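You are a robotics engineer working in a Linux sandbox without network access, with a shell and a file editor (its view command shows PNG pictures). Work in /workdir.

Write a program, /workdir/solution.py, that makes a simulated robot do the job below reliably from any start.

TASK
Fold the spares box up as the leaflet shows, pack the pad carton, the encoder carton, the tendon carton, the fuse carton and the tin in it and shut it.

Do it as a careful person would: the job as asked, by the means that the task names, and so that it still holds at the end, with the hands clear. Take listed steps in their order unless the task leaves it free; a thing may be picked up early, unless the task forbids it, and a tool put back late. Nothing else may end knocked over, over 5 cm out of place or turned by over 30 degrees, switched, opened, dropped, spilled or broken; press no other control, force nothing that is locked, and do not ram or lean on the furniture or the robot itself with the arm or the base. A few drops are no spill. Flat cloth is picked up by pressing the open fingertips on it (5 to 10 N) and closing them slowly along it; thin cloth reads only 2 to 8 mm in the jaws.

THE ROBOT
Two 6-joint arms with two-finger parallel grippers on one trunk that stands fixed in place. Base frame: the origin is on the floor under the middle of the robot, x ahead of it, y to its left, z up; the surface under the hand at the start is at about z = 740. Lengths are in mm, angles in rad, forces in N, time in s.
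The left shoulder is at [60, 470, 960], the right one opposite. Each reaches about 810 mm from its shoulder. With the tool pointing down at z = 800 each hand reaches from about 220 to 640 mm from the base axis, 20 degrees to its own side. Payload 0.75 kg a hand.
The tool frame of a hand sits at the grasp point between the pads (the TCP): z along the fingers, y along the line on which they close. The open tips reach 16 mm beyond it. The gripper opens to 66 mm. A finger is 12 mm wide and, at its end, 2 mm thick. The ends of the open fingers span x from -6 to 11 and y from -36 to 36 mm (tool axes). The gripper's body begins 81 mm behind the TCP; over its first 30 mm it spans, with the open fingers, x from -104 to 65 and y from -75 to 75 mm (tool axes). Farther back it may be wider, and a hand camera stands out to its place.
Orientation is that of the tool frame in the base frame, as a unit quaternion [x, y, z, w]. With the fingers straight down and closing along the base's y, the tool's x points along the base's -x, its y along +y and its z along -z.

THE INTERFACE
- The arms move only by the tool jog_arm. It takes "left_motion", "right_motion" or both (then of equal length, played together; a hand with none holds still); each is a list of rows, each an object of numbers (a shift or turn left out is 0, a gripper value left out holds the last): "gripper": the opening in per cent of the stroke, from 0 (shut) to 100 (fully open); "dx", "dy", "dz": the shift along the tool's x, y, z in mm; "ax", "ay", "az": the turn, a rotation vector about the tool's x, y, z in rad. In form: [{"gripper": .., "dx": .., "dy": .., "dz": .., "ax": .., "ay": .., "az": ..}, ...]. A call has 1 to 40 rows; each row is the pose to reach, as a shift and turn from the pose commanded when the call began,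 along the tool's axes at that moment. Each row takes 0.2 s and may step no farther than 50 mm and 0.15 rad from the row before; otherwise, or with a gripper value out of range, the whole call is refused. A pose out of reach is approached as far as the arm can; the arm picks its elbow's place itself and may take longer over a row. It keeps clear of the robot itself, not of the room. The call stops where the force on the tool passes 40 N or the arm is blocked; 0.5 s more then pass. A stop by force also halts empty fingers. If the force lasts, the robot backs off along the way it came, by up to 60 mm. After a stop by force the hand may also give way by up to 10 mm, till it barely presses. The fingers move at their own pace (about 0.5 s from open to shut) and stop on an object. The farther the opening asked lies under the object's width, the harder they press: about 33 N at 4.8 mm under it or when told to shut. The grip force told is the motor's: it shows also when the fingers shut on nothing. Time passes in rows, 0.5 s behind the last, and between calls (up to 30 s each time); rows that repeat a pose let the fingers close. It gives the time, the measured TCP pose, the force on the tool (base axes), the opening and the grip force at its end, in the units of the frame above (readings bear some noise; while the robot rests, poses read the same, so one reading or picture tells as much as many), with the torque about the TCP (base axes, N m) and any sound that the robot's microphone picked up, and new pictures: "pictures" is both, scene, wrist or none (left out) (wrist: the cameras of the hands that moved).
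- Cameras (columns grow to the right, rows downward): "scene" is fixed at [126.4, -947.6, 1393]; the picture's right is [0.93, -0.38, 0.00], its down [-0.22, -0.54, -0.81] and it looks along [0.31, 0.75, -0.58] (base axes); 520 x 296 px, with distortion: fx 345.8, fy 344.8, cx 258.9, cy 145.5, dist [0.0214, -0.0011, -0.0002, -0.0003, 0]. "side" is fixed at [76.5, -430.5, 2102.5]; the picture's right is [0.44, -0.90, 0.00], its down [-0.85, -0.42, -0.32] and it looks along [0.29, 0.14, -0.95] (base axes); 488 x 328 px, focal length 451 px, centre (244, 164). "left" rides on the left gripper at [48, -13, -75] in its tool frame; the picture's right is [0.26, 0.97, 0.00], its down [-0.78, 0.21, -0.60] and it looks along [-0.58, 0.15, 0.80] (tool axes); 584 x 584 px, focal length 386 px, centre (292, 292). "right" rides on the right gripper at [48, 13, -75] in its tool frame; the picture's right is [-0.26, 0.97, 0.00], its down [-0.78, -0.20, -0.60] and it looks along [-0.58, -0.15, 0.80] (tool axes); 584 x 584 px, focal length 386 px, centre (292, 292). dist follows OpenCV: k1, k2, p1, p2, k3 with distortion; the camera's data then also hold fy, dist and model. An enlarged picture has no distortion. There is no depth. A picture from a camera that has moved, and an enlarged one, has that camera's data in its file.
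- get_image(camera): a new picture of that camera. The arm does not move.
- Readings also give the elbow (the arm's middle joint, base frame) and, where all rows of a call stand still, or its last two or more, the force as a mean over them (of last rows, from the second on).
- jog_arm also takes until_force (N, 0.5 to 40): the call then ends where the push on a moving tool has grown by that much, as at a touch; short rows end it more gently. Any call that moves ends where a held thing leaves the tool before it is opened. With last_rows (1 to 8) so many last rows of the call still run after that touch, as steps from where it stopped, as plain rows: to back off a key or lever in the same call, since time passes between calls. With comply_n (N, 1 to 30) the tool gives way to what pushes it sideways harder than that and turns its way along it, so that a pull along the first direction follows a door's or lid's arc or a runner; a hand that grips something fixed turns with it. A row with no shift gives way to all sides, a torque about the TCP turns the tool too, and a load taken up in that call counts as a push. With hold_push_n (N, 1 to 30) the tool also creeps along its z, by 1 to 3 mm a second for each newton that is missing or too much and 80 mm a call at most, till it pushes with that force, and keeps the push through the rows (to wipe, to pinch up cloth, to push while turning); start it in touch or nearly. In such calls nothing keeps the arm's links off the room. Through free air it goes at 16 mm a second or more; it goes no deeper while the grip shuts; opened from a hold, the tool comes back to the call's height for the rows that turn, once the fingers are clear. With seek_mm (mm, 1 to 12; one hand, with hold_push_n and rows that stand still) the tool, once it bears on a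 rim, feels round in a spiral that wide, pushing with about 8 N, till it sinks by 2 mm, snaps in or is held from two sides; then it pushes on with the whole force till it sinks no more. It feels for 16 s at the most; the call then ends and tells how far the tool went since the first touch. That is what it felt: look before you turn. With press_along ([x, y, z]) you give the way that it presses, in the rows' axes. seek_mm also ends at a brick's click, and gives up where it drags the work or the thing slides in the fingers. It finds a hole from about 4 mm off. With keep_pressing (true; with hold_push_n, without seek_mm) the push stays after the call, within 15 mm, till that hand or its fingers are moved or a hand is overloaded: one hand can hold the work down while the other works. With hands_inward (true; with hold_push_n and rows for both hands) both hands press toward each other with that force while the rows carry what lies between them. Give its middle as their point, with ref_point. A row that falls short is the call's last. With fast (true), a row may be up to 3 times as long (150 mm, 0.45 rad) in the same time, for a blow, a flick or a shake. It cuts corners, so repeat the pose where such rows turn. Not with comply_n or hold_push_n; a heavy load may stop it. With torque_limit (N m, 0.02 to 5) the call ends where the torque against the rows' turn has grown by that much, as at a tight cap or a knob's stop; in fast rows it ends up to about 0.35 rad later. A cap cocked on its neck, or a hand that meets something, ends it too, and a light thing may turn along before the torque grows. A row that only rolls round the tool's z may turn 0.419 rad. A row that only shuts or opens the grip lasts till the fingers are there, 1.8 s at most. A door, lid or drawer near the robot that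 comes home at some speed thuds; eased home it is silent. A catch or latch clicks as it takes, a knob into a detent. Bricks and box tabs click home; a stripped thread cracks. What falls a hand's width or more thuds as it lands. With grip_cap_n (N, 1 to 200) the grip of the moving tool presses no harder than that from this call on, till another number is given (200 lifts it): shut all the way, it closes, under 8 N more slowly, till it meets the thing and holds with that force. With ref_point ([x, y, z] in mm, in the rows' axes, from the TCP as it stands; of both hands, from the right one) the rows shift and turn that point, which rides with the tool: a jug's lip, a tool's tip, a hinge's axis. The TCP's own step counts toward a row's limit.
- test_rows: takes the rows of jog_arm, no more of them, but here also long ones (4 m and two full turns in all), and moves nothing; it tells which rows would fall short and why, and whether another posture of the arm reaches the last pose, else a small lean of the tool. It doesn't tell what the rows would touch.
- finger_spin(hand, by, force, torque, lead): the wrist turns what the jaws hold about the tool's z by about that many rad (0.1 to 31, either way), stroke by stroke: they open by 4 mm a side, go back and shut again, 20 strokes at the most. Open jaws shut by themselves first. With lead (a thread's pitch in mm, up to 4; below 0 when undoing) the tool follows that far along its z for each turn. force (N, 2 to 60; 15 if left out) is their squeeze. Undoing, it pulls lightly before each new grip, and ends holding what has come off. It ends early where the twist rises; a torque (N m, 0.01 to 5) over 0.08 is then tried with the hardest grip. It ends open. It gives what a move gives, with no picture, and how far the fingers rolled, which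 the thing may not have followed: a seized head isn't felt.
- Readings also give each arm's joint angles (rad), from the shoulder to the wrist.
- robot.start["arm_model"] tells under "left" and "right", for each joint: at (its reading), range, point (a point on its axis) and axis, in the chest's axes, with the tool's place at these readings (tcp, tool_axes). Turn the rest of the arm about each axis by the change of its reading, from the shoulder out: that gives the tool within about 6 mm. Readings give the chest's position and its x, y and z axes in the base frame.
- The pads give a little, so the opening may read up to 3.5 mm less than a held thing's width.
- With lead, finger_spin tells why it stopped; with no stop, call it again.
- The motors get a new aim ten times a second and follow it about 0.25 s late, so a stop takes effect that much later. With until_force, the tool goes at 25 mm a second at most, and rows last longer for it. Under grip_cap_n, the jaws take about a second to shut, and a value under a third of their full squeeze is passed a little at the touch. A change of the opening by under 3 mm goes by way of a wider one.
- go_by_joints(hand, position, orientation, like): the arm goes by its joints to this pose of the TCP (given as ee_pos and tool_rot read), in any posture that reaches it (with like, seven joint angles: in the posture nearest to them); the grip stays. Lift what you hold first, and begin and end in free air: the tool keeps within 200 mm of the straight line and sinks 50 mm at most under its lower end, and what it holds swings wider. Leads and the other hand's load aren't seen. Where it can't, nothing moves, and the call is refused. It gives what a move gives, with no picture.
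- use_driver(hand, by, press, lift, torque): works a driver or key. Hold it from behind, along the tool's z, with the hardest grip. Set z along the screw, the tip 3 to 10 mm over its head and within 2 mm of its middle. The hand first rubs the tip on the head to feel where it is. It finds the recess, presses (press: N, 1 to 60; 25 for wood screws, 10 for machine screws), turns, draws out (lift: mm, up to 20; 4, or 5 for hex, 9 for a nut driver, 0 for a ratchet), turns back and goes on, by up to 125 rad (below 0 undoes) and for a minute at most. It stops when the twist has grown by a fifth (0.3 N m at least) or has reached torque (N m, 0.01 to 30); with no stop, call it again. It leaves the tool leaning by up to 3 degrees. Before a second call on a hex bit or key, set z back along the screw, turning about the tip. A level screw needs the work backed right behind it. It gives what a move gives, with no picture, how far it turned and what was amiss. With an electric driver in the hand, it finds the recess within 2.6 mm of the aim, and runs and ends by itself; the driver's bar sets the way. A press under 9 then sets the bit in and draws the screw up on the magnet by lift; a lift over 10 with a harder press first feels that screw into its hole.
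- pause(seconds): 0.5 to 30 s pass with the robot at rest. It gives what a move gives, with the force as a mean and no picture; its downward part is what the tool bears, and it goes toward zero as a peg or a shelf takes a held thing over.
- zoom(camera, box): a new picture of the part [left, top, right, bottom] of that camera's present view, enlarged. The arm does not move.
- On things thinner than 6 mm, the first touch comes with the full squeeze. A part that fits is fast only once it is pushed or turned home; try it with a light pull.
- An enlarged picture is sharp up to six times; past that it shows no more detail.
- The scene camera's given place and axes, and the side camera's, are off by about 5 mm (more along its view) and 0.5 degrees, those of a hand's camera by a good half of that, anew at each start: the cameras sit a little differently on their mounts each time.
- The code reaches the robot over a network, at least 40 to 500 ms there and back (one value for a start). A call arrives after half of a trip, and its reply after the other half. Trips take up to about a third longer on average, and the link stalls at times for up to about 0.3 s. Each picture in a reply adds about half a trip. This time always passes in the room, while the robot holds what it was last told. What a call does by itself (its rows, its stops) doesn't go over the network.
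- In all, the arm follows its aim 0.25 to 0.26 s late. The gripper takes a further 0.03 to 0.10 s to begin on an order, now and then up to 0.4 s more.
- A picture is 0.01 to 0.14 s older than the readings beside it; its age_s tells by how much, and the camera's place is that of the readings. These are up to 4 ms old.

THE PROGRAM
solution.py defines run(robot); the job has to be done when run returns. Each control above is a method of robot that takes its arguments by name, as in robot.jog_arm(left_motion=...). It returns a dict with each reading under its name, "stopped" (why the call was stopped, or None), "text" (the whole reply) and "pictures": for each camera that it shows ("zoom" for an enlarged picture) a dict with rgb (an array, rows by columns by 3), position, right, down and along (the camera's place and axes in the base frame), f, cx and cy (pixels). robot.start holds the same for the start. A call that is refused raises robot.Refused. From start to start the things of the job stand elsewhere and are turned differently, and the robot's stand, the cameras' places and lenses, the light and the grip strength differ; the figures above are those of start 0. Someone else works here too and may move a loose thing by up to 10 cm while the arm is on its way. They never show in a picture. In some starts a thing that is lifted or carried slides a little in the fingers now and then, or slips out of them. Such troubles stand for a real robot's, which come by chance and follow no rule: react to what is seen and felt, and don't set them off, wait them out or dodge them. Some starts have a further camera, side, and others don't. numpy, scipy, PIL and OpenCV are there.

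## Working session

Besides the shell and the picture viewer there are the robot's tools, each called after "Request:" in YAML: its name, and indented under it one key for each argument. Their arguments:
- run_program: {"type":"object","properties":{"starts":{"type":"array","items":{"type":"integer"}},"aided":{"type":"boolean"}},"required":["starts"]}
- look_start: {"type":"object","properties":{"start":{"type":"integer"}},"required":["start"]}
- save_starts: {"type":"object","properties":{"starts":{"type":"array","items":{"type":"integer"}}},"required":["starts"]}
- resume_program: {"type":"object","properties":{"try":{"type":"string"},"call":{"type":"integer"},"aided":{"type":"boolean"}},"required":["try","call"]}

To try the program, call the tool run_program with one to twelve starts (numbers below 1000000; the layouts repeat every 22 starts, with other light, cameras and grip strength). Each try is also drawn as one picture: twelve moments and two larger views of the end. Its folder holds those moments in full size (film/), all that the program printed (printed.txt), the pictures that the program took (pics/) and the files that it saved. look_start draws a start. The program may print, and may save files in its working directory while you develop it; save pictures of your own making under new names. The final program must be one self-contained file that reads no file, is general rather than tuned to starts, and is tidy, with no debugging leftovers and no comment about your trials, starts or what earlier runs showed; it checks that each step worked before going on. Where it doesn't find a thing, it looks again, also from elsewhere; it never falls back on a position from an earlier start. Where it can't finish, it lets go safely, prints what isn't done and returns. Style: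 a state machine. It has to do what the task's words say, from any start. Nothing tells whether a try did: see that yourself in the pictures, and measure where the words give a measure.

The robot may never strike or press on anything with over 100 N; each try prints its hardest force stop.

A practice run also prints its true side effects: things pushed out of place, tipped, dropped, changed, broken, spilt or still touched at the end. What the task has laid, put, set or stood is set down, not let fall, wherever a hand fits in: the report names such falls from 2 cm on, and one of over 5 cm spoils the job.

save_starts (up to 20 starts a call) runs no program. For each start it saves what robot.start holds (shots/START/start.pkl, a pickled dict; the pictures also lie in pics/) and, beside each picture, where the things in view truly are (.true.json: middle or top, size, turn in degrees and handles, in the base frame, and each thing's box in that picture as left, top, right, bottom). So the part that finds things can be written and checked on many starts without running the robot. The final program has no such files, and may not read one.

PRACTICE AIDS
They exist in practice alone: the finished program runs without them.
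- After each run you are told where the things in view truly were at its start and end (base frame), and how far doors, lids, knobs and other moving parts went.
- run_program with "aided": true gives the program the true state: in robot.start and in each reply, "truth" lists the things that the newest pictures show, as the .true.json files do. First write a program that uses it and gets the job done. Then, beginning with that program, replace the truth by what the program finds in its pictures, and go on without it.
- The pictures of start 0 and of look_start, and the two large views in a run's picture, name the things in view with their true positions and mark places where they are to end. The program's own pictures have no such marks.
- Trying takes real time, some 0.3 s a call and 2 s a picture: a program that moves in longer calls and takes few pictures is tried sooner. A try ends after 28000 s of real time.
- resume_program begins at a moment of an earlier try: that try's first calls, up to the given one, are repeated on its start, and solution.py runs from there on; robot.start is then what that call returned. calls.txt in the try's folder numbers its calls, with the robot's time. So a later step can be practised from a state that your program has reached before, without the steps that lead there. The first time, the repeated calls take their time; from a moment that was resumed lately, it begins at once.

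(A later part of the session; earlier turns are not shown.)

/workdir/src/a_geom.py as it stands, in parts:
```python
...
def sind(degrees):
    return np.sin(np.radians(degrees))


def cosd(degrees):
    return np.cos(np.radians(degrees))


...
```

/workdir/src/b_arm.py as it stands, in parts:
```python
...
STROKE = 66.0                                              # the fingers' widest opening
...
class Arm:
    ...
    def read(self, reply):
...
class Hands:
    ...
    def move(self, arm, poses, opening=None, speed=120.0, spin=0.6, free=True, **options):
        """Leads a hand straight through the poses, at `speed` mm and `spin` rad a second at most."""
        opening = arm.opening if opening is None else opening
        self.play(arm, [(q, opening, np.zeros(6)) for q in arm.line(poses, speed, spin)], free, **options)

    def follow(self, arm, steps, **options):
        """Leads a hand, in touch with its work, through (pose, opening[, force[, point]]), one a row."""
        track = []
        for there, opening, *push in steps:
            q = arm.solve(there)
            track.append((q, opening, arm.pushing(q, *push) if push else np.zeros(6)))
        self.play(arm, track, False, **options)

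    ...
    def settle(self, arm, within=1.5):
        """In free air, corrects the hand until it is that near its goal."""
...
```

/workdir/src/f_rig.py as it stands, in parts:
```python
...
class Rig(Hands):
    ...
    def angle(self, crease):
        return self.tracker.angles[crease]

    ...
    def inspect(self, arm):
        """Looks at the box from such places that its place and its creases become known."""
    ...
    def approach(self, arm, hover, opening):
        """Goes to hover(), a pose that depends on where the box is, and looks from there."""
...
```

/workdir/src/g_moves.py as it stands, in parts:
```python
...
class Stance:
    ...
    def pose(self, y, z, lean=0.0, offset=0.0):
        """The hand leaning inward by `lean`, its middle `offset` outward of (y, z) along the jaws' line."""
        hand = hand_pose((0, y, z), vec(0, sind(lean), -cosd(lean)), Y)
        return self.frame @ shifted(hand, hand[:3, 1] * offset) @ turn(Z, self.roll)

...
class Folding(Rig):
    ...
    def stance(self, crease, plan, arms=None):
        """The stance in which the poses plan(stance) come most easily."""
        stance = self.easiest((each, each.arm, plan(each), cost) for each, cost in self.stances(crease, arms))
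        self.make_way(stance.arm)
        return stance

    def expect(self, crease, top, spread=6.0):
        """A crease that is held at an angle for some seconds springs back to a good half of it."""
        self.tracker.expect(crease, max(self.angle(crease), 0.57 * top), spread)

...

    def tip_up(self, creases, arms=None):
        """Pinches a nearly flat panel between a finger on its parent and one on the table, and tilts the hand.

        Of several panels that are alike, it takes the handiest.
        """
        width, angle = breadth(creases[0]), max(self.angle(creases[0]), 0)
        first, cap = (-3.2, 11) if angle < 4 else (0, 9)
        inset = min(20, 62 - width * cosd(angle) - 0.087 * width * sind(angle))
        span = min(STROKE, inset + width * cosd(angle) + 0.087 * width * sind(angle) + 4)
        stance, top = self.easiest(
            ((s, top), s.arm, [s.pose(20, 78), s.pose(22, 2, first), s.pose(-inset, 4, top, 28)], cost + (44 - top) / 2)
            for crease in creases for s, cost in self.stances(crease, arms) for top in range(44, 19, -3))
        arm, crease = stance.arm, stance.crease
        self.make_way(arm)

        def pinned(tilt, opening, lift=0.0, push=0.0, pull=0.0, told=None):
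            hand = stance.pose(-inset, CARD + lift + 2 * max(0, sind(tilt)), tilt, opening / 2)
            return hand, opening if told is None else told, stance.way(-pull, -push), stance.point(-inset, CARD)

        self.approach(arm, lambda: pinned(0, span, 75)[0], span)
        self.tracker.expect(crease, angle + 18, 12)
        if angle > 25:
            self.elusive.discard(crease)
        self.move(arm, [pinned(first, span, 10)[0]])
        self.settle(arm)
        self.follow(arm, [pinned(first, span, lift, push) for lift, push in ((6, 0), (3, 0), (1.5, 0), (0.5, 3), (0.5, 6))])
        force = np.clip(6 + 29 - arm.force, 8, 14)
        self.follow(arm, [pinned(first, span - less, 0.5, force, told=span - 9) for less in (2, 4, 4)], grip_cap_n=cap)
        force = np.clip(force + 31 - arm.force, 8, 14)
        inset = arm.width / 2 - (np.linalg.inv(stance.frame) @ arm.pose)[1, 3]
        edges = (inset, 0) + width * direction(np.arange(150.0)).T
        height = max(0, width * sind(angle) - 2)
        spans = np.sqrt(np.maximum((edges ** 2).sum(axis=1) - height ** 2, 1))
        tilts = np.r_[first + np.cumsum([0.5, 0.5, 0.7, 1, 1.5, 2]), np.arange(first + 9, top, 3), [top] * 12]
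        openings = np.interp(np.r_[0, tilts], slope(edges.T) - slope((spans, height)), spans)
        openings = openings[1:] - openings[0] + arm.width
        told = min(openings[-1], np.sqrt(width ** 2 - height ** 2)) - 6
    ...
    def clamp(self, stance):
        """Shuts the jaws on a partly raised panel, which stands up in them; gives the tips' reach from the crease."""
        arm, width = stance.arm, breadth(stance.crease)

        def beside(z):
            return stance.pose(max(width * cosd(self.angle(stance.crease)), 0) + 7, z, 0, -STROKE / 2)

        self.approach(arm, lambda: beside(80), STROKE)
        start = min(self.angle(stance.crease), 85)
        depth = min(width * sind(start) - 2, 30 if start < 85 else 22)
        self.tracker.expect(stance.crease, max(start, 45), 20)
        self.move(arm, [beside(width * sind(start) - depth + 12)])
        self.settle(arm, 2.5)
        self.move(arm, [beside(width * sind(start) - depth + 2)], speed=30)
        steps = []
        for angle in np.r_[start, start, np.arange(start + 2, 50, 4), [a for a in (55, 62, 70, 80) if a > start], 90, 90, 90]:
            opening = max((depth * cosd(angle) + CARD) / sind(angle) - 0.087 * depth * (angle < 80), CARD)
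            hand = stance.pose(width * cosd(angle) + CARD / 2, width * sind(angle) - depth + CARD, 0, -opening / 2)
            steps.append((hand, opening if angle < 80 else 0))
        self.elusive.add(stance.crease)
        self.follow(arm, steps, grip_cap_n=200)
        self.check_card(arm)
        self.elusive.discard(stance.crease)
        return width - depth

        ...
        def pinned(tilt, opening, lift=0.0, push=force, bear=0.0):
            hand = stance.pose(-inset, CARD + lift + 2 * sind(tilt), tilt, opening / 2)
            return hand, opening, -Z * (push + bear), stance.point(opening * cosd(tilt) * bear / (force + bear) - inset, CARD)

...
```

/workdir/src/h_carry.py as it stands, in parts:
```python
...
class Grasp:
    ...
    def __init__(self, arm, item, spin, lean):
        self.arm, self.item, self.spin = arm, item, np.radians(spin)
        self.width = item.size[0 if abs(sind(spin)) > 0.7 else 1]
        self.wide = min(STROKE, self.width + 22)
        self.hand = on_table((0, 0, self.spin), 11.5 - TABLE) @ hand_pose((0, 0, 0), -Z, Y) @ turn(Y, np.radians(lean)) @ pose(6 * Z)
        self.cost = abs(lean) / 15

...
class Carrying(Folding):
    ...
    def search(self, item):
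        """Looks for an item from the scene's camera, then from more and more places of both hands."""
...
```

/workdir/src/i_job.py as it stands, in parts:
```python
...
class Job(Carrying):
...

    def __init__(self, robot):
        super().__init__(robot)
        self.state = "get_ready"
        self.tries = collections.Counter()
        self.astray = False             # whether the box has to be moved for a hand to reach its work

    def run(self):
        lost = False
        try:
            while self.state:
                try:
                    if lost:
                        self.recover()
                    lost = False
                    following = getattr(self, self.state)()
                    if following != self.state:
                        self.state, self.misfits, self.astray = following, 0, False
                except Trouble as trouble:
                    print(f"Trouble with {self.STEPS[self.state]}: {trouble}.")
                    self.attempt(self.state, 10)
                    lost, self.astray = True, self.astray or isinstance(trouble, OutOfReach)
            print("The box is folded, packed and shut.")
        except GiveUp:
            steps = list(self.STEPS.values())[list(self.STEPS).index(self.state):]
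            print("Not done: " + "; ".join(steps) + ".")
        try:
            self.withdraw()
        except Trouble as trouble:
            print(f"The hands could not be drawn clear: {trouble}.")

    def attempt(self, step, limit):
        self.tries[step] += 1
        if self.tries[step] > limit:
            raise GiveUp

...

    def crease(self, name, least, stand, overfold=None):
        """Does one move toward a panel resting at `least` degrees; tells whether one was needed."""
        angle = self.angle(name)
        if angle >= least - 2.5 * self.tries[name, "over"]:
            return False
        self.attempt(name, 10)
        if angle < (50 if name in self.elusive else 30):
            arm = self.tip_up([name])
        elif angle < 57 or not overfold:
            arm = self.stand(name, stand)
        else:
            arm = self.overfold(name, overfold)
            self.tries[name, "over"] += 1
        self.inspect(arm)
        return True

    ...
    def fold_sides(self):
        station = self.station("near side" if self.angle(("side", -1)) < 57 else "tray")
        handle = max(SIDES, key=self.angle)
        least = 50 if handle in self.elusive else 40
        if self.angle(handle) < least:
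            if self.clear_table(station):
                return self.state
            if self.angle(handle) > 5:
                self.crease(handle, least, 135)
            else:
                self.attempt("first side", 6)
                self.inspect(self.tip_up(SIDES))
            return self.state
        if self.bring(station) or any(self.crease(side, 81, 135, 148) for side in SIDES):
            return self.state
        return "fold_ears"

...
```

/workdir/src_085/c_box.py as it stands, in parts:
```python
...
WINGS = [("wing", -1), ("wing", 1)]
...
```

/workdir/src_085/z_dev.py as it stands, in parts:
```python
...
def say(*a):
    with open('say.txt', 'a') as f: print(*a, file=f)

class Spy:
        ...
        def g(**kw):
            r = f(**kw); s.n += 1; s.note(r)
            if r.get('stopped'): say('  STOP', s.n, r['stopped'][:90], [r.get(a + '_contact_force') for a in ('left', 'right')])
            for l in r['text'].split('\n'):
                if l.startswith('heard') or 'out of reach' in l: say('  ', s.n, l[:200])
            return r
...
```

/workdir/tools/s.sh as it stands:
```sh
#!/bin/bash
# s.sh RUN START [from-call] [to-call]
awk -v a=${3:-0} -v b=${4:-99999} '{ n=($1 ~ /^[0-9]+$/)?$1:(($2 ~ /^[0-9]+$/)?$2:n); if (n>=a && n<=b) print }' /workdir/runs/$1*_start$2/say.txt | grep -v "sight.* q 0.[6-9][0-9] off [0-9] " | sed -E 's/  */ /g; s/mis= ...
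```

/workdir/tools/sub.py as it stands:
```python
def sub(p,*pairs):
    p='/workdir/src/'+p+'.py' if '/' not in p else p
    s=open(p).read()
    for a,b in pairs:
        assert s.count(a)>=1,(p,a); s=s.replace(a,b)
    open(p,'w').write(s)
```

```bash
cd /workdir && W=220 tools/s.sh 086 87 350 520 | head -70; ls runs/086_start87/ | head -60; cat ex/a.py
```

```text
 350 r [other w=9.2 g=3.3] at [-55.2 84.3 66.7] d [-0.2 0.3 0.7] w=0/0 g=26.2 | s+=89 s-=89 inner=100.6 rim=79.8 front=89.6 [356, -38]
 351 r free [other w=9.2 g=3.2] at [-75.4 81.4 108.6] d [-1.4 0.4 -1.4] w=0/0 g=25.7 | s+=89 s-=89 inner=100.6 rim=79.8 front=89.6 [356, -38]
 352 r free [other w=9.2 g=3.4] at [-38.5 -360.9 219.3] d [-2. -1.8 -0.7] w=0/0 g=25.7 | s+=89 s-=89 inner=100.6 rim=79.7 front=89.6 [356, -38]
 353 l at [19.7 84.7 27.6] d [-0.3 -0.5 1.] w=65.9/66 g=0.1 | s+=89 s-=89 inner=100.7 rim=78.4 front=89.6 [356, -38]
 354 l free at [20.5 93.7 119.8] d [0.5 -1.5 3.2] w=65.9/66 g=0.1 | s+=89 s-=89 inner=100.7 rim=78.4 front=89.6 [356, -38]
 355 look l box [355.4 -37.9 2.1] err [-0.6 0.1 0.1] front=89 rim=78 inner=102 s+=89 s-=89
355 t=754 lid_flaps slide [385. -42. -0.]
 stance r s- 0 0 1
 356 l free at [-9.2 435.8 223.8] d [0.4 -2.7 3.8] w=65.9/66 g=0.1 | [356, -38]
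 357 r free at [-56.4 1.7 81.9] d [0.1 1.7 1.9] w=66.1/66 g=0 | s+=89 s-=89 inner=100.7 rim=78.4 front=89.6 [356, -38]
 358 look r box [356.2 -38.4 1.9] err [0.2 -0.4 -0.1] front=90 rim=78 inner=102 s+=89 s-=89
 359 r free at [-60.6 -1.6 40.7] d [-0.7 -1.6 -0.2] w=66.1/66 g=0.1 | s+=89 s-=89 inner=100.7 rim=78.4 front=89.6 [356, -38]
 360 r free at [-58.7 1.9 32.9] d [1.1 1.9 2.] w=66.1/66 g=0.1 | s+=89 s-=89 inner=100.7 rim=78.4 front=89.6 [356, -38]
 361 r at [-80.3 0.5 32.9] d [1.1 0.5 1.3] w=2/0 g=32.9 | s-=89 inner=100.9 rim=78.1 front=89.6 [358, -37, 746] 1
 362 r at [-51.7 -0.5 32.8] d [0.9 0.1 1.2] w=2/0 g=33.2 | s-=89 inner=100.9 rim=78.1 front=89.6 [386, -40, 746] 1
 363 r at [-80.3 0.3 33.] d [1.1 0.3 1.4] w=55.4/55 g=0 | s-=89 inner=100.9 rim=78.1 front=89.6 [387, -40]
 364 r free at [-79.7 0.8 94.7] d [1.7 0.8 1.1] w=55.4/55 g=0.1 | s-=89 inner=100.9 rim=78.1 front=89.6 [387, -40]
 366 look r box [385.7 -40.1 -1.3] err [-1.3 -0.1 -0.3] front=90 rim=78 inner=102 s+=89 s-=91(89)
366 t=776 lid_flaps tip_up [('wing', -1)]
 stance r w- -215 0 44
 368 look r mis=[64] box [386.3 -39.3 -1.2] err [-0.7 0.7 -0.2] front=90 rim=78 inner=102 s+=89 s-=90
 379 look r box [384.3 -39.8 -1.6] err [0.3 1.2 -0.6] front=90 rim=78 inner=102 s+=89 s-=90
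379 t=804 lid_flaps tip_up [('wing', -1)]
 stance r w- -215 0 44
 381 look r box [383.7 -39.8 -1.5] err [-0.3 1.2 -0.5] front=90 rim=78 inner=102 s+=89 s-=90
 392 look r box [381.4 -39.3 -1.3] err [-0.6 0.7 -0.3] front=90 rim=78 inner=102 s+=89 s-=90
392 t=833 lid_flaps tip_up [('wing', -1)]
 stance r w- -215 0 44
 394 look r box [381.7 -39.7 -1.3] err [-0.3 0.3 -0.3] front=90 rim=78 inner=102 s+=89 s-=90
 405 look r box [379.4 -39.6 -0.8] err [-0.6 0.4 0.2] front=90 rim=78 inner=102 s+=89 s-=90
405 t=862 lid_flaps tip_up [('wing', -1)]
 stance r w- -215 0 44
 407 look r box [379.9 -39.4 -0.8] err [-0.1 0.6 0.2] front=90 rim=78 inner=102 s+=89 s-=90
 417 look r box [377.4 -40.5 -0.8] err [-0.6 0.5 0.2] front=90 rim=78 inner=102 s+=89 s-=90 w-=-3(0)
417 t=888 lid_flaps tip_up [('wing', -1)]
 stance r w- -215 0 44
 419 look r mis=[72] box [377.7 -39.9 -0.9] err [-0.3 1.1 0.1] front=90 rim=78 inner=102 s+=89 s-=90
 428 look r box [375.9 -40.1 -0.9] err [-1.1 0.9 0.1] front=90 rim=78 inner=102 s+=89 s-=90 w-=4(0)
428 t=914 lid_flaps tip_up [('wing', -1)]
 stance r w- -215 0 44
 430 look r box [376.6 -40.7 -0.8] err [-0.4 0.3 0.2] front=90 rim=78 inner=102 s+=89 s-=90 w-=3(0)
 440 look r box [373.4 -41.3 -1.1] err [-0.6 0.7 -0.1] front=90 rim=78 inner=102 s+=89 s-=90
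440 t=940 lid_flaps tip_up [('wing', -1)]
 stance r w- -215 0 44
 442 look r box [374.2 -41.7 -1.1] err [0.2 0.3 -0.1] front=90 rim=78 inner=102 s+=89 s-=90
 451 look r box [372.3 -41.2 -0.9] err [-0.7 0.8 0.1] front=90 rim=78 inner=102 s+=89 s-=90 w-=2
451 t=966 lid_flaps slide [385. -42. -0.]
 stance r s- 0 0 1
 452 r free at [-56.2 1.8 82.4] d [-0.6 1.8 2.4] w=65.8/66 g=0.1 | s+=89 s-=89 inner=101 rim=78 front=89.6 [373, -42]
 453 look r box [372.6 -41.6 -0.7] err [-0.4 0.4 0.3] front=90 rim=78 inner=102 s+=89 s-=90
 454 r free at [-59.4 2. 42.] d [0.4 2. 1.1] w=65.8/66 g=0 | s+=89 s-=89 inner=101 rim=78 front=89.6 [373, -42]
 455 r free at [-60. 1.2 31.8] d [-0.2 1.2 0.9] w=65.8/66 g=0.1 | s+=89 s-=89 inner=101 rim=78 front=89.6 [373, -42]
 456 r at [-79.9 1.8 33.] d [1.5 1.8 1.4] w=1.6/0 g=33.3 | s-=89 inner=101 rim=78 front=89.6 [375, -37, 748] 1
 457 r at [-68.4 1.8 33.1] d [0.7 1.8 1.5] w=1.6/0 g=33.3 | s-=89 inner=101 rim=78 front=89.6 [386, -38, 747] 1
 458 r at [-80.7 1.9 33.1] d [0.7 1.9 1.5] w=54.9/55 g=0 | s-=89 inner=101 rim=78 front=89.6 [387, -38]
 459 r free at [-79.9 3. 94.5] d [1.5 3. 0.9] w=54.9/55 g=0 | s-=89 inner=101 rim=78 front=89.6 [387, -38]
 461 look r box [385.9 -37.3 -1.2] err [-1.1 0.7 -0.2] front=90 rim=78 inner=102 s+=89 s-=91(89)
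461 t=980 lid_flaps tip_up [('wing', -1)]
 stance r w- -215 0 44
 463 look r mis=[47] box [386.4 -36.9 -1.2] err [-0.6 1.1 -0.2] front=90 rim=78 inner=102 s+=89 s-=90 w-=2
 474 look r box [389.1 -34.2 -0.8] err [-0.9 0.8 0.2] front=90 rim=78 inner=102 s+=89 s-=90 w-=23
474 t=1007 lid_flaps tip_up [('wing', -1)]
 stance r w- -225 0 44
 476 look r box [389.7 -35. -0.8] err [-0.3 -0. 0.2] front=90 rim=78 inner=102 s+=89 s-=90 w-=23
 486 look r box [396.6 -30.7 3.] err [-0.4 0.3 0.] front=90 rim=78 inner=102 s+=89 s-=90 w-=54
486 t=1034 lid_flaps stand ('wing', -1) 120
 stance r w- -235 0 120
 487 r free at [-73.4 -233. 81.1] d [2.7 2. 1.1] w=65.4/66 g=0 | s+=89 s-=89 w-=54 [397, -31]
 488 look r mis=[20] box [397. -30.9 3.] err [0. 0.1 0.] front=90 rim=78 inner=102 s+=89 s-=90 w-=55
 489 r free at [-74.4 -234.9 17.7] d [1.4 0.1 0.1] w=65.4/66 g=0 | s+=89 s-=89 w-=54 [397, -31]
calls.txt
film
film.png
log.pkl
pics
printed.txt
say.txt
snap_000_get_ready.pkl
snap_032_fold_sides.pkl
snap_048_fold_sides.pkl
snap_061_fold_sides.pkl
snap_073_fold_sides.pkl
snap_084_fold_sides.pkl
snap_097_fold_sides.pkl
snap_110_fold_sides.pkl
snap_120_fold_sides.pkl
snap_128_fold_sides.pkl
snap_142_fold_sides.pkl
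snap_155_fold_sides.pkl
snap_168_fold_sides.pkl
snap_176_fold_ears.pkl
snap_176_fold_sides.pkl
snap_191_fold_ears.pkl
snap_202_fold_ears.pkl
snap_218_fold_ears.pkl
snap_229_fold_ears.pkl
snap_231_fold_front.pkl
snap_245_fold_front.pkl
snap_256_fold_front.pkl
snap_274_fold_front.pkl
snap_355_fold_front.pkl
snap_355_fold_lid_flaps.pkl
snap_366_fold_lid_flaps.pkl
snap_379_fold_lid_flaps.pkl
snap_392_fold_lid_flaps.pkl
snap_405_fold_lid_flaps.pkl
snap_417_fold_lid_flaps.pkl
snap_428_fold_lid_flaps.pkl
snap_440_fold_lid_flaps.pkl
snap_451_fold_lid_flaps.pkl
snap_461_fold_lid_flaps.pkl
snap_474_fold_lid_flaps.pkl
snap_486_fold_lid_flaps.pkl
snap_498_fold_lid_flaps.pkl
snap_508_fold_lid_flaps.pkl
snap_509_fold_lid_flaps.pkl
solution.py
start0.z
VERBOSE=('roll_front',)
def experiment(g):
    g.roll_front()
    g.call('get_image', camera='left'); g.tell(g.left, 'end')
```

```bash
cd /workdir && cp -r src src_086 && python3 - <<'E'
exec(open('/workdir/tools/sub.py').read())
sub('g_moves',
('''    def __init__(self, robot):
        super().__init__(robot)
        self.elusive = set(WINGS + ["flap"])        # panels to be tipped up once more before the jaws take them

''',''),
('''        if angle > 25:
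            self.elusive.discard(crease)
''',''),
('''        def beside(z):
            return stance.pose(max(width * cosd(self.angle(stance.crease)), 0) + 7, z, 0, -STROKE / 2)

        self.approach(arm, lambda: beside(80), STROKE)
        start = min(self.angle(stance.crease), 85)
        depth = min(width * sind(start) - 2, 30 if start < 85 else 22)
        self.tracker.expect(stance.crease, max(start, 45), 20)
        self.move(arm, [beside(width * sind(start) - depth + 12)])
        self.settle(arm, 2.5)
        self.move(arm, [beside(width * sind(start) - depth + 2)], speed=30)
''','''        def beside(angle, z):
            return stance.pose(max(width * cosd(angle), 0) + 9, z, 0, -STROKE / 2)

        self.approach(arm, lambda: beside(self.angle(stance.crease), 80), STROKE)
        start = min(self.angle(stance.crease), 85)
        depth = min(width * sind(start) - 2, 30 if start < 85 else 22)
        self.tracker.expect(stance.crease, max(start, 45), 20)
        self.move(arm, [beside(start, width * sind(start) - depth + 12)])
        self.settle(arm, 2.5)
        self.move(arm, [beside(start, width * sind(start) - depth + 2)], speed=30)
'''),
('''        self.elusive.add(stance.crease)
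''',''),
('''        self.elusive.discard(stance.crease)
''',''),
('''def tip_up(self, creases, arms=None):''','''def tip_up(self, creases, arms=None, dip=3.2):'''),
('''(-3.2, 11) if''','''(-dip, 11) if'''),
)
sub('i_job',
('''        self.attempt(name, 10)
        if angle < (50 if name in self.elusive else 30):''','''        self.attempt(name, 16)
        if angle < self.graspable(name):'''),
('''        least = 50 if handle in self.elusive else 40
''','''        least = 40
'''),
('''self.attempt(self.state, 10)''','''self.attempt(self.state, 16)'''),
('''    def crease(self, name,''','''    def graspable(self, name):
        """The angle from which on the jaws are tried on a panel: the more pinches it has had, the lower."""
        return max(21, 36 - 3 * self.tries[name])

    def crease(self, name,'''),
)
E
cat > ex/a.py <<'E'
VERBOSE=('tip_up',)
def experiment(g):
    g.tip_up([('wing',-1)]); g.inspect(g.right)
    for dip in (4.7,6):
        if g.angle(('wing',-1))<5:
            g.tip_up([('wing',-1)],None,dip); g.inspect(g.right)
E
./b ex/a.py 086_start87 366
```

```text
2415 lines
```

Request:
resume_program:
  try: "086_start87"
  call: 366
  aided: true

```text
start 87: the program ran to its end; ended at 804 s after 13 calls; force stops 0; side effects: none; picture: runs/087_start87/film.png
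truly, at the start (base frame, mm): spares box middle [421.0, -54.0, 741.0], turned 150.0 degrees; pad carton middle [509.0, 250.0, 749.0], turned -7.0 degrees; spares box inside top [420.0, -56.0, 743.0], turned 150.0 degrees; encoder carton middle [423.0, 240.0, 750.0], turned -114.0 degrees; tendon carton middle [493.0, 115.0, 752.0], turned -100.0 degrees; fuse carton middle [317.0, 209.0, 749.0], turned -127.0 degrees; tin middle [648.0, 145.0, 749.0], turned -83.0 degrees; spares box back wall middle [365.0, -152.0, 741.0], turned to 0.0 degrees (shut 90.0, open 0.0); spares box right back ear middle [272.0, -99.0, 741.0], turned to 0.0 degrees (shut 90.0, open 0.0); spares box right side middle [327.0, -1.0, 741.0], turned to -0.0 degrees (shut 90.0, open 0.0); spares box lid middle [312.0, -245.0, 741.0], turned to 0.0 degrees (shut 90.0, open 0.0); spares box right lid wing middle [227.0, -200.0, 741.0], turned to 0.0 degrees (shut 90.0, open 0.0); spares box left back ear middle [458.0, -204.0, 741.0], turned to 0.0 degrees (shut 90.0, open 0.0); spares box left side middle [514.0, -107.0, 741.0], turned to -0.0 degrees (shut 90.0, open 0.0); spares box front wall middle [476.0, 43.0, 741.0], turned to -0.0 degrees (shut 90.0, open 0.0); spares box right front ear middle [383.0, 96.0, 741.0], turned to -0.0 degrees (shut 90.0, open 0.0)
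truly, at the end (base frame, mm): spares box middle [384.0, -41.0, 742.0], turned 179.0 degrees; pad carton middle [509.0, 250.0, 749.0], turned -7.0 degrees; spares box inside top [384.0, -43.0, 743.0], turned 179.0 degrees; encoder carton middle [423.0, 240.0, 750.0], turned -114.0 degrees; tendon carton middle [601.0, 248.0, 749.0], turned -21.0 degrees; fuse carton middle [317.0, 209.0, 749.0], turned -127.0 degrees; tin middle [648.0, 145.0, 749.0], turned -83.0 degrees; spares box right lid wing middle [282.0, -261.0, 742.0], turned to 0.1 degrees (shut 90.0, open 0.0); spares box right back ear middle [329.0, -125.0, 768.0], turned to 85.3 degrees (shut 90.0, open 0.0); spares box lid middle [379.0, -260.0, 741.0], turned to 0.0 degrees (shut 90.0, open 0.0); spares box back wall middle [381.0, -153.0, 742.0], turned to -0.0 degrees (shut 90.0, open 0.0); spares box lid flap middle [376.0, -362.0, 742.0], turned to 0.1 degrees (shut 90.0, open 0.0); spares box right side middle [302.0, -39.0, 767.0], turned to 88.7 degrees (shut 90.0, open 0.0); spares box left back ear middle [436.0, -128.0, 768.0], turned to 85.6 degrees (shut 90.0, open 0.0); spares box left lid wing middle [475.0, -266.0, 742.0], turned to 0.4 degrees (shut 90.0, open 0.0); spares box left side middle [466.0, -43.0, 767.0], turned to 88.7 degrees (shut 90.0, open 0.0)
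truly, parts that move: spares box back wall turns from 90 (shut) to 0 (open) degrees: 0 at the start, -0.6 to 0.3 on the way, -0 at the end; spares box right back ear turns from 90 (shut) to 0 (open) degrees: 0 at the start, -10.5 to 150.3 on the way, 85.3 at the end; spares box right side turns from 90 (shut) to 0 (open) degrees: -0 at the start, -0 to 139.7 on the way, 88.7 at the end; spares box lid turns from 90 (shut) to 0 (open) degrees: 0 at the start, -0.1 to 0.2 on the way, 0 at the end; spares box right lid wing turns from 90 (shut) to 0 (open) degrees: 0 at the start, 0 to 14.3 on the way, 0.1 at the end; spares box left back ear turns from 90 (shut) to 0 (open) degrees: 0 at the start, -6.4 to 151 on the way, 85.6 at the end; spares box left side turns from 90 (shut) to 0 (open) degrees: -0 at the start, -0 to 137.7 on the way, 88.7 at the end; spares box front wall turns from 90 (shut) to 0 (open) degrees: -0 at the start, -0.2 to 91.4 on the way, 89.7 at the end
```

```bash
cd /workdir; W=220 tools/s.sh 087 87 | head -70
```

```text
366 t=776 lid_flaps tip_up [('wing', -1)]
 stance r w- -215 0 44
 367 r free at [-91. -215.2 77.7] d [0.2 -0.2 0.2] w=66/66 g=0 | s+=89 s-=89 [387, -41]
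 368 look r box [386.4 -40.7 -1.2] err [-0.6 0.3 -0.2] front=90 rim=78 inner=102 s+=89 s-=90(89)
 369 r free at [-92.5 -218.5 8.3] d [-1.4 -3.5 -2.4] w=66/66 g=0.1 | s+=89 s-=89 [387, -41]
 370 r free at [-89.3 -212.7 11.7] d [1.8 2.3 1.1] w=66/66 g=0 | s+=89 s-=89 [387, -41]
 371 r free at [-92. -215.2 10.8] d [-0.8 -0.2 0.2] w=66/66 g=0.1 | s+=89 s-=89 [387, -41]
 372 r at [-93.9 -217.3 1.7] d [-2.8 -2.3 0.5] w=65.8/66 g=0 | s+=89 s-=89 [387, -41]
 373 r at [-96.7 -217.3 1.4] d [-7.5 -2.3 0.1] w=58.7/57 g=6.3 | s+=89 s-=89 [384, -41]
 374 r at [-94.4 -217.2 7.] d [1.8 -2.2 -0.3] w=54.9/38 g=8.6 | s+=89 s-=89 w-=14 [384, -41]
 375 r at [-83.4 -217.7 17.3] d [3.9 -2.7 -5.9] w=37.5/38 g=0 | s+=89 s-=89 [383, -42]
 376 r at [-86.3 -215.3 36.1] d [-0.4 -0.3 -0.7] w=45.6/46 g=0 | s+=89 s-=89 [384, -41]
 377 r free at [-100.9 -214.8 77.5] d [-0.6 0.2 0.] w=65.9/66 g=0.1 | s+=89 s-=89 [384, -41]
 379 look r box [384.4 -40.1 -1.6] err [0.4 0.9 -0.6] front=90 rim=78 inner=102 s+=89 s-=90(89) w-=7~3(0)
END 379 lid_flaps t=803 real=24 cpu=2 box [384.4 -40.1 -1.6] err [0.4 0.9 -0.6] front=90 rim=78 inner=102 s+=89 s-=90(89) w-=7~3(0)
```

```bash
cd /workdir && python3 - <<'E'
exec(open('/workdir/tools/sub.py').read())
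sub('g_moves',
('''def tip_up(self, creases, arms=None, dip=3.2):''','''def tip_up(self, creases, arms=None, rock=1.6):'''),
('''(-dip, 11) if''','''(-3.2, 11) if'''),
('''        self.follow(arm, [pinned(first, span - less, 0.5, force, told=span - 9) for less in (2, 4, 4)], grip_cap_n=cap)
''','''        rock *= angle < 4           # takes the weight off the outer finger while it slides up to the edge
        self.follow(arm, [pinned(first + rock * share, span - less, 0.5, force, told=span - 11 * (less > 0))
                          for share, less in ((0.6, 0), (1, 0), (1, 2), (1, 4), (1, 5), (1, 5), (1, 5), (0.5, 5), (0, 5))],
                    grip_cap_n=cap)
'''),
)
E
cat > ex/a.py <<'E'
VERBOSE=('tip_up',)
def experiment(g):
    for c in (('wing',-1),('wing',1),'flap'):
        g.tip_up([c]); g.inspect(g.right)
E
./b ex/a.py 086_start87 366
```

```text
2416 lines
```

Request:
resume_program:
  try: "086_start87"
  call: 366
  aided: true

```text
start 87: the program ran to its end; ended at 867 s after 39 calls; force stops 0; side effects: none; picture: runs/088_start87/film.png
truly, at the start (base frame, mm): spares box middle [421.0, -54.0, 741.0], turned 150.0 degrees; pad carton middle [509.0, 250.0, 749.0], turned -7.0 degrees; spares box inside top [420.0, -56.0, 743.0], turned 150.0 degrees; encoder carton middle [423.0, 240.0, 750.0], turned -114.0 degrees; tendon carton middle [493.0, 115.0, 752.0], turned -100.0 degrees; fuse carton middle [317.0, 209.0, 749.0], turned -127.0 degrees; tin middle [648.0, 145.0, 749.0], turned -83.0 degrees; spares box back wall middle [365.0, -152.0, 741.0], turned to 0.0 degrees (shut 90.0, open 0.0); spares box right back ear middle [272.0, -99.0, 741.0], turned to 0.0 degrees (shut 90.0, open 0.0); spares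 box right side middle [327.0, -1.0, 741.0], turned to -0.0 degrees (shut 90.0, open 0.0); spares box lid middle [312.0, -245.0, 741.0], turned to 0.0 degrees (shut 90.0, open 0.0); spares box right lid wing middle [227.0, -200.0, 741.0], turned to 0.0 degrees (shut 90.0, open 0.0); spares box left back ear middle [458.0, -204.0, 741.0], turned to 0.0 degrees (shut 90.0, open 0.0); spares box left side middle [514.0, -107.0, 741.0], turned to -0.0 degrees (shut 90.0, open 0.0); spares box front wall middle [476.0, 43.0, 741.0], turned to -0.0 degrees (shut 90.0, open 0.0); spares box right front ear middle [383.0, 96.0, 741.0], turned to -0.0 degrees (shut 90.0, open 0.0)
truly, at the end (base frame, mm): spares box middle [385.0, -43.0, 742.0], turned 178.0 degrees; pad carton middle [509.0, 250.0, 749.0], turned -7.0 degrees; spares box inside top [385.0, -45.0, 743.0], turned 178.0 degrees; encoder carton middle [423.0, 240.0, 750.0], turned -114.0 degrees; tendon carton middle [601.0, 248.0, 749.0], turned -21.0 degrees; fuse carton middle [317.0, 209.0, 749.0], turned -127.0 degrees; tin middle [648.0, 145.0, 749.0], turned -83.0 degrees; spares box lid flap middle [375.0, -363.0, 748.0], turned to 18.8 degrees (shut 90.0, open 0.0); spares box left lid wing middle [475.0, -268.0, 743.0], turned to 3.9 degrees (shut 90.0, open 0.0); spares box lid middle [378.0, -262.0, 741.0], turned to 0.0 degrees (shut 90.0, open 0.0); tennis ball middle [331.0, -589.0, 777.0], turned -50.0 degrees; small white tray middle [331.0, -589.0, 751.0], turned -50.0 degrees; spares box right lid wing middle [282.0, -262.0, 742.0], turned to 0.4 degrees (shut 90.0, open 0.0); spares box back wall middle [382.0, -155.0, 742.0], turned to -0.0 degrees (shut 90.0, open 0.0); spares box left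 back ear middle [436.0, -130.0, 768.0], turned to 85.6 degrees (shut 90.0, open 0.0); spares box right back ear middle [329.0, -127.0, 768.0], turned to 85.3 degrees (shut 90.0, open 0.0)
truly, parts that move: spares box back wall turns from 90 (shut) to 0 (open) degrees: 0 at the start, -0.1 to 0 on the way, -0 at the end; spares box right back ear turns from 90 (shut) to 0 (open) degrees: 0 at the start, 0 to 85.3 on the way, 85.3 at the end; spares box right side turns from 90 (shut) to 0 (open) degrees: -0 at the start, -0 to 88.7 on the way, 88.6 at the end; spares box lid turns from 90 (shut) to 0 (open) degrees: 0 at the start, 0 to 0.1 on the way, 0 at the end; spares box right lid wing turns from 90 (shut) to 0 (open) degrees: 0 at the start, 0 to 0.4 on the way, 0.4 at the end; spares box left back ear turns from 90 (shut) to 0 (open) degrees: 0 at the start, 0 to 85.6 on the way, 85.6 at the end; spares box left side turns from 90 (shut) to 0 (open) degrees: -0 at the start, -0 to 88.8 on the way, 88.7 at the end; spares box front wall turns from 90 (shut) to 0 (open) degrees: -0 at the start, -0 to 89.7 on the way, 89.7 at the end
```

```bash
cd /workdir; W=220 tools/s.sh 088 87 | sed 's/s+=89 s-=89 //; s/front=90 rim=78 inner=102//' | head -70
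```

```text
366 t=776 lid_flaps tip_up [('wing', -1)]
 stance r w- -215 0 44
 367 r free at [-90.9 -215.2 77.6] d [0.3 -0.2 0.1] w=66/66 g=0 | [387, -41]
 368 look r box [386.4 -40.7 -1.2] err [-0.6 0.3 -0.2]  s+=89 s-=90(89)
 369 r free at [-92.6 -218.3 7.8] d [-1.5 -3.3 -2.9] w=66/66 g=0.1 | [387, -41]
 370 r free at [-89. -213.1 12.4] d [2.1 1.9 1.8] w=66/66 g=0 | [387, -41]
 371 r free at [-91.3 -214.3 9.7] d [-0.2 0.7 -1.] w=66/66 g=0.1 | [387, -41]
 372 r at [-91.7 -215.3 1.8] d [-0.5 -0.3 0.6] w=65.8/66 g=0 | [387, -41]
 373 r at [-90.7 -216.8 1.4] d [-2. -1.8 0.1] w=60.3/55 g=8.9 | [386, -42]
 374 r at [-86.3 -217.2 6.8] d [3.9 -2.2 -0.6] w=48.2/38 g=0.9 | [384, -42]
 375 r at [-76.8 -217.9 16.9] d [3.3 -2.9 -5.9] w=36.9/38 g=0.1 | [383, -43]
 376 r at [-79.3 -214.7 36.5] d [-0.4 0.3 -0.1] w=44.4/45 g=0 | [385, -42]
 377 r free at [-95.1 -215.2 77.] d [-1.6 -0.2 -0.5] w=66.2/66 g=0.1 | [385, -42]
 379 look r box [385.3 -40.6 -1.3] err [0.3 1.4 -0.3]  s+=89 s-=90(89) w-=9~3(0)
379 t=805 lid_flaps tip_up [('wing', 1)]
 stance r w+ -225 3 41
 380 r free at [93.2 -227.6 76.6] d [2. -2.6 -0.9] w=66.2/66 g=0 | s+=89 [385, -42]
 381 look r mis=[10] box [385.5 -41. -1.3] err [0.5 1. -0.3]  s+=89 s-=90 w-=9~3(0)
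 382 r free at [92.2 -225.7 12.2] d [1. -0.7 1.5] w=66.2/66 g=0 | s+=89 [385, -42]
 383 r free at [92. -225.6 10.3] d [0.8 -0.6 -0.4] w=66.2/66 g=0.1 | s+=89 [385, -42]
 384 r at [93.8 -224.6 1.6] d [2.7 0.4 0.5] w=66.1/66 g=0 | s+=89 [385, -42]
 385 r at [89.9 -224.5 1.4] d [1.3 0.5 0.1] w=58.4/55 g=12.8 | s+=89 [385, -42]
 386 r at [89.4 -224.7 7.] d [-0.1 0.3 -0.3] w=57.6/38 g=10 | s+=89 w+=15 [385, -42]
 387 r at [74.7 -224.1 15.4] d [-6.1 0.9 -6.] w=35.4/38 g=0.2 | w+=4 [386, -42]
 388 r at [80.9 -225.5 36.3] d [1.9 -0.5 1.] w=43.8/43 g=0 | w+=4 [386, -42]
 389 r free at [94.4 -226.2 77.] d [0.6 -1.2 -0.5] w=65.6/66 g=0.2 | s+=89 w+=4 [386, -42]
 391 look r box [385.4 -40.8 -1.4] err [-0.6 1.2 -0.4]  s+=89 w+=3 s-=90
391 t=834 lid_flaps tip_up ['flap']
 stance r flap 0 3 44
 392 r free at [-0.5 -315.3 77.4] d [-0.5 0. -0.1] w=65.6/66 g=0 | w+=4 [386, -42]
 393 look r box [386.2 -41.5 -1.5] err [0.2 0.5 -0.5]  s+=89 w+=3 s-=90
 394 r free at [-2.3 -316.9 7.1] d [-2.3 -1.7 -3.6] w=65.6/66 g=0 | w+=4 [386, -42]
 395 r free at [1.4 -314.6 12.5] d [1.4 0.6 1.9] w=65.6/66 g=0 | w+=4 [386, -42]
 396 r free at [-2.3 -317.1 9.] d [-2.3 -1.9 -1.7] w=65.6/66 g=0 | w+=4 [386, -42]
 397 r free at [2.2 -313.8 13.6] d [2.2 1.4 3.] w=65.6/66 g=0 | w+=4 [386, -42]
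 398 r at [1.4 -313.9 1.9] d [1.4 1.3 0.7] w=65/66 g=0.1 | w+=4 [386, -42]
 399 r at [-1.1 -315. 1.1] d [-1.1 -2.2 -0.2] w=60.1/55 g=4.7 | w+=4 [386, -43]
 400 r at [-1.2 -315.6 7.1] d [-1.2 -1.1 -0.3] w=56.1/37 g=8.8 | flap=15 w+=4 [386, -43]
 401 r at [-5.1 -303.2 16.5] d [-5.1 1.1 -6.1] w=36.2/37 g=0 | flap=19 w+=4 [384, -45]
 402 r at [-0.1 -303.9 38.] d [-0.1 -0.9 1.6] w=44/44 g=0.2 | flap=19 w+=4 [385, -43]
 403 r free at [0.5 -318.2 79.3] d [0.5 -0.2 1.8] w=66/66 g=0.1 | flap=19 w+=4 [385, -43]
 405 look r box [384.6 -42.5 -1.7] err [-0.4 0.5 0.3]  flap=21(19) s+=89 w+=3 s-=90
END 405 lid_flaps t=867 real=78 cpu=4 box [384.6 -42.5 -1.7] err [-0.4 0.5 0.3]  flap=21(19) s+=89 w+=3 s-=90
```

```bash
cd /workdir && cat > tools/pinch.py <<'E'
import sys,re,glob
for run in sys.argv[1:]:
  for d in sorted(glob.glob(f'/workdir/runs/{run}_start*')):
    L=open(d+'/say.txt').read().split('\n'); out=[]; cur=None; last=None
    def flush():
        global cur
        if cur and cur[1]: out.append((cur[1],cur[0],cur[2],cur[3]))
        cur=None
    for l in L:
        m=re.match(r'\d+ t=\d+ \S+ (\w+)',l)
        if m:
            flush()
            if m[1] in('tip_up','stand','overfold'): cur=[m[1],None,'?','']
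        elif cur:
            m=re.match(r'\s+stance (\w) (\S+)',l)
            if m: cur[1]=m[2]; cur[3]=m[1]
            if ' look ' in l and cur[1]:
                m=re.search(r' '+re.escape(cur[1])+r'=(-?\d+)(~\d+)?(\((-?\d+)\))?',l)
                cur[2]=(m[4] or m[1]) if m else '0'
            if 'TROUBLE' in l: cur[2]='T'; flush()
    flush()
    s='';p=None
    for c,op,a,arm in out:
        if c!=p: s+=f' | {c}{"L" if arm=="l" else ""}:'
        p=c; s+=' '+{'tip_up':'','stand':'s','overfold':'o'}[op]+a
    print(d.split('_start')[1],s)
E
python3 tools/pinch.py 085 086
```

```text
72  | s+: 10 31 s77 | s-: 0 25 43 s75 o82 | s+: o80 | innerL: 2 5 | w-: 7 37 s66 oT | w+: 28 55 s69 o93 | flap: 32 sT s59
74  | s+: 25 43 | s-: 26 43 s66 o80 | s+: s77 o83 | innerL: 3 7 | w-: 5 32 sT s66 oT | w+: 28 57 o93 | flap: 29 s59
75  | s-: 18 31 s54 s73 o83 | s+: 25 44 s74 o81 | innerL: 9 20 | w-: 9 38 s68 o90 | w+: 30 57 s67 o92 | flap: 30 s61
76  | s-: 22 40 s73 o82 | s+: 25 44 s74 o80 | innerL: 1 4 | w-: T T 0 T T T
77  | s-: 22 41 s73 o80 | s+: 25 43 s76 o82 | innerL: 4 9
78  | s+: 15 31 s71 | s-: 21 41 s72 o83 | s+: o81 | innerL: -1 -1 0
79  | s+: 25 50 | s-: 25 43 s66 o82 | s+: s73 o81 | innerL: -1 -0 -0 | w-: 30 sT s64 o91 | w+: 29 58 o93 | flap: 26 56
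81  | s-: 18 38 s73 o82 | s+: 25 46 s75 o80 | innerL: 6 15 | w-: 5 33 s68 oT | w+: 28 58 o92 | flap: 28 s59
82  | s-: 0 22 40 sT s76 o82 | s+: 25 41 sT s76 o81 | innerL: 2 6 | w-: 0 0 6 35 s68 o91 | w+: 30 58 o92 | flap: 26 58
84  | s-: 22 40 s74 o84 | s+: 28 44 s76 o83 | innerL: 2 9 | w-: T T T T T T T
85  | s-: 25 41 s75 o83 | s+: 25 44 s74 o82 | innerL: 8 19 | w-: 0 0 7 35 s67 o90 | w+: 27 57 s68 o92 | flap: 26 58
86  | s-: 11 32 s72 o81 | s+: 25 46 s73 o79 | innerL: 4 8 | w-: 0 0 0 0 0 7 35 s67 oT | w+: 31 s68 o93 | flap: 32 s55
100  | s+: 14 30 49 | s-: 23 41 s73 o81 | s+: s74 o79 | innerL: -1 -0 3 | w-: 4 32 57 s67 o92 | w+: 30 57 o89 | flap: 25 59
106  | s-: 19 37 s73 o82 | s+: 27 44 s74 o81 | innerL: 3 7 | w-: T 29 58 oT oT | w+: 30 57 s69 o92 | flap: 30 58
80  | s+: 24 43 | s-: 26 44 s67 o80 | s+: s77 o82 | innerL: 12 21 | w-: 34 59 o89 | w+: 29 57 o86 | flap: 27 61
87  | s-: 0 0 20 38 s73 o82 | s+: 23 47 s76 o81 | innerL: 2 6 | w-: 0 0 0 0 0 0 2 23 54 s68
88  | s-: 24 43 s70 o81 | s+: 26 45 s75 o82 | innerL: -1 -0 | w-: 0 2 32 57 o89 | w+: 28 57 s68 o91 | flap: 30 55
89  | s-: 21 41 s69 o82 | s+: 27 44 s73 o83 | innerL: 3 8 | w-: 12 37 59 o88 | w+: 32 59 o92 | flap: 31 56
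90  | s-: 0 25 44 s68 o80 | s+: 25 47 s73 o83 | innerL: -1 -0 0 | w-: 7 36 59 o90 | w+: 27 55 s63 o93 | flap: 30 61
91  | s-: 22 40 s66 o79 | s+: 25 40 s74 o79 | innerL: 12 25 | w-: 0 0 0 4 30 58 o90 | w+: 27 57 o91 | flap: 28 58
92  | s-: 11 18 T 27 30 sT 29 31 sT 25 26
93  | s+: 24 42 | s-: 28 48 s69 o81 | s+: s73 o81 | innerL: 1 | w-: 31 58 o90 | w+: 30 62 o92 | flap: 27 59
98  | s-: 22 40 s68 o80 | s+: 24 43 s75 o82 | innerL: 9 20 | w-: 6 35 59 o90 | w+: 27 60 o92 | flap: 27 60
99  | s-: 22 41 s69 o80 | s+: T T 27 48 s73 o81 | innerL: 15 29 | w-: 2 31 58 o89 | w+: 31 50 s65 o91 | flap: 31 57
```

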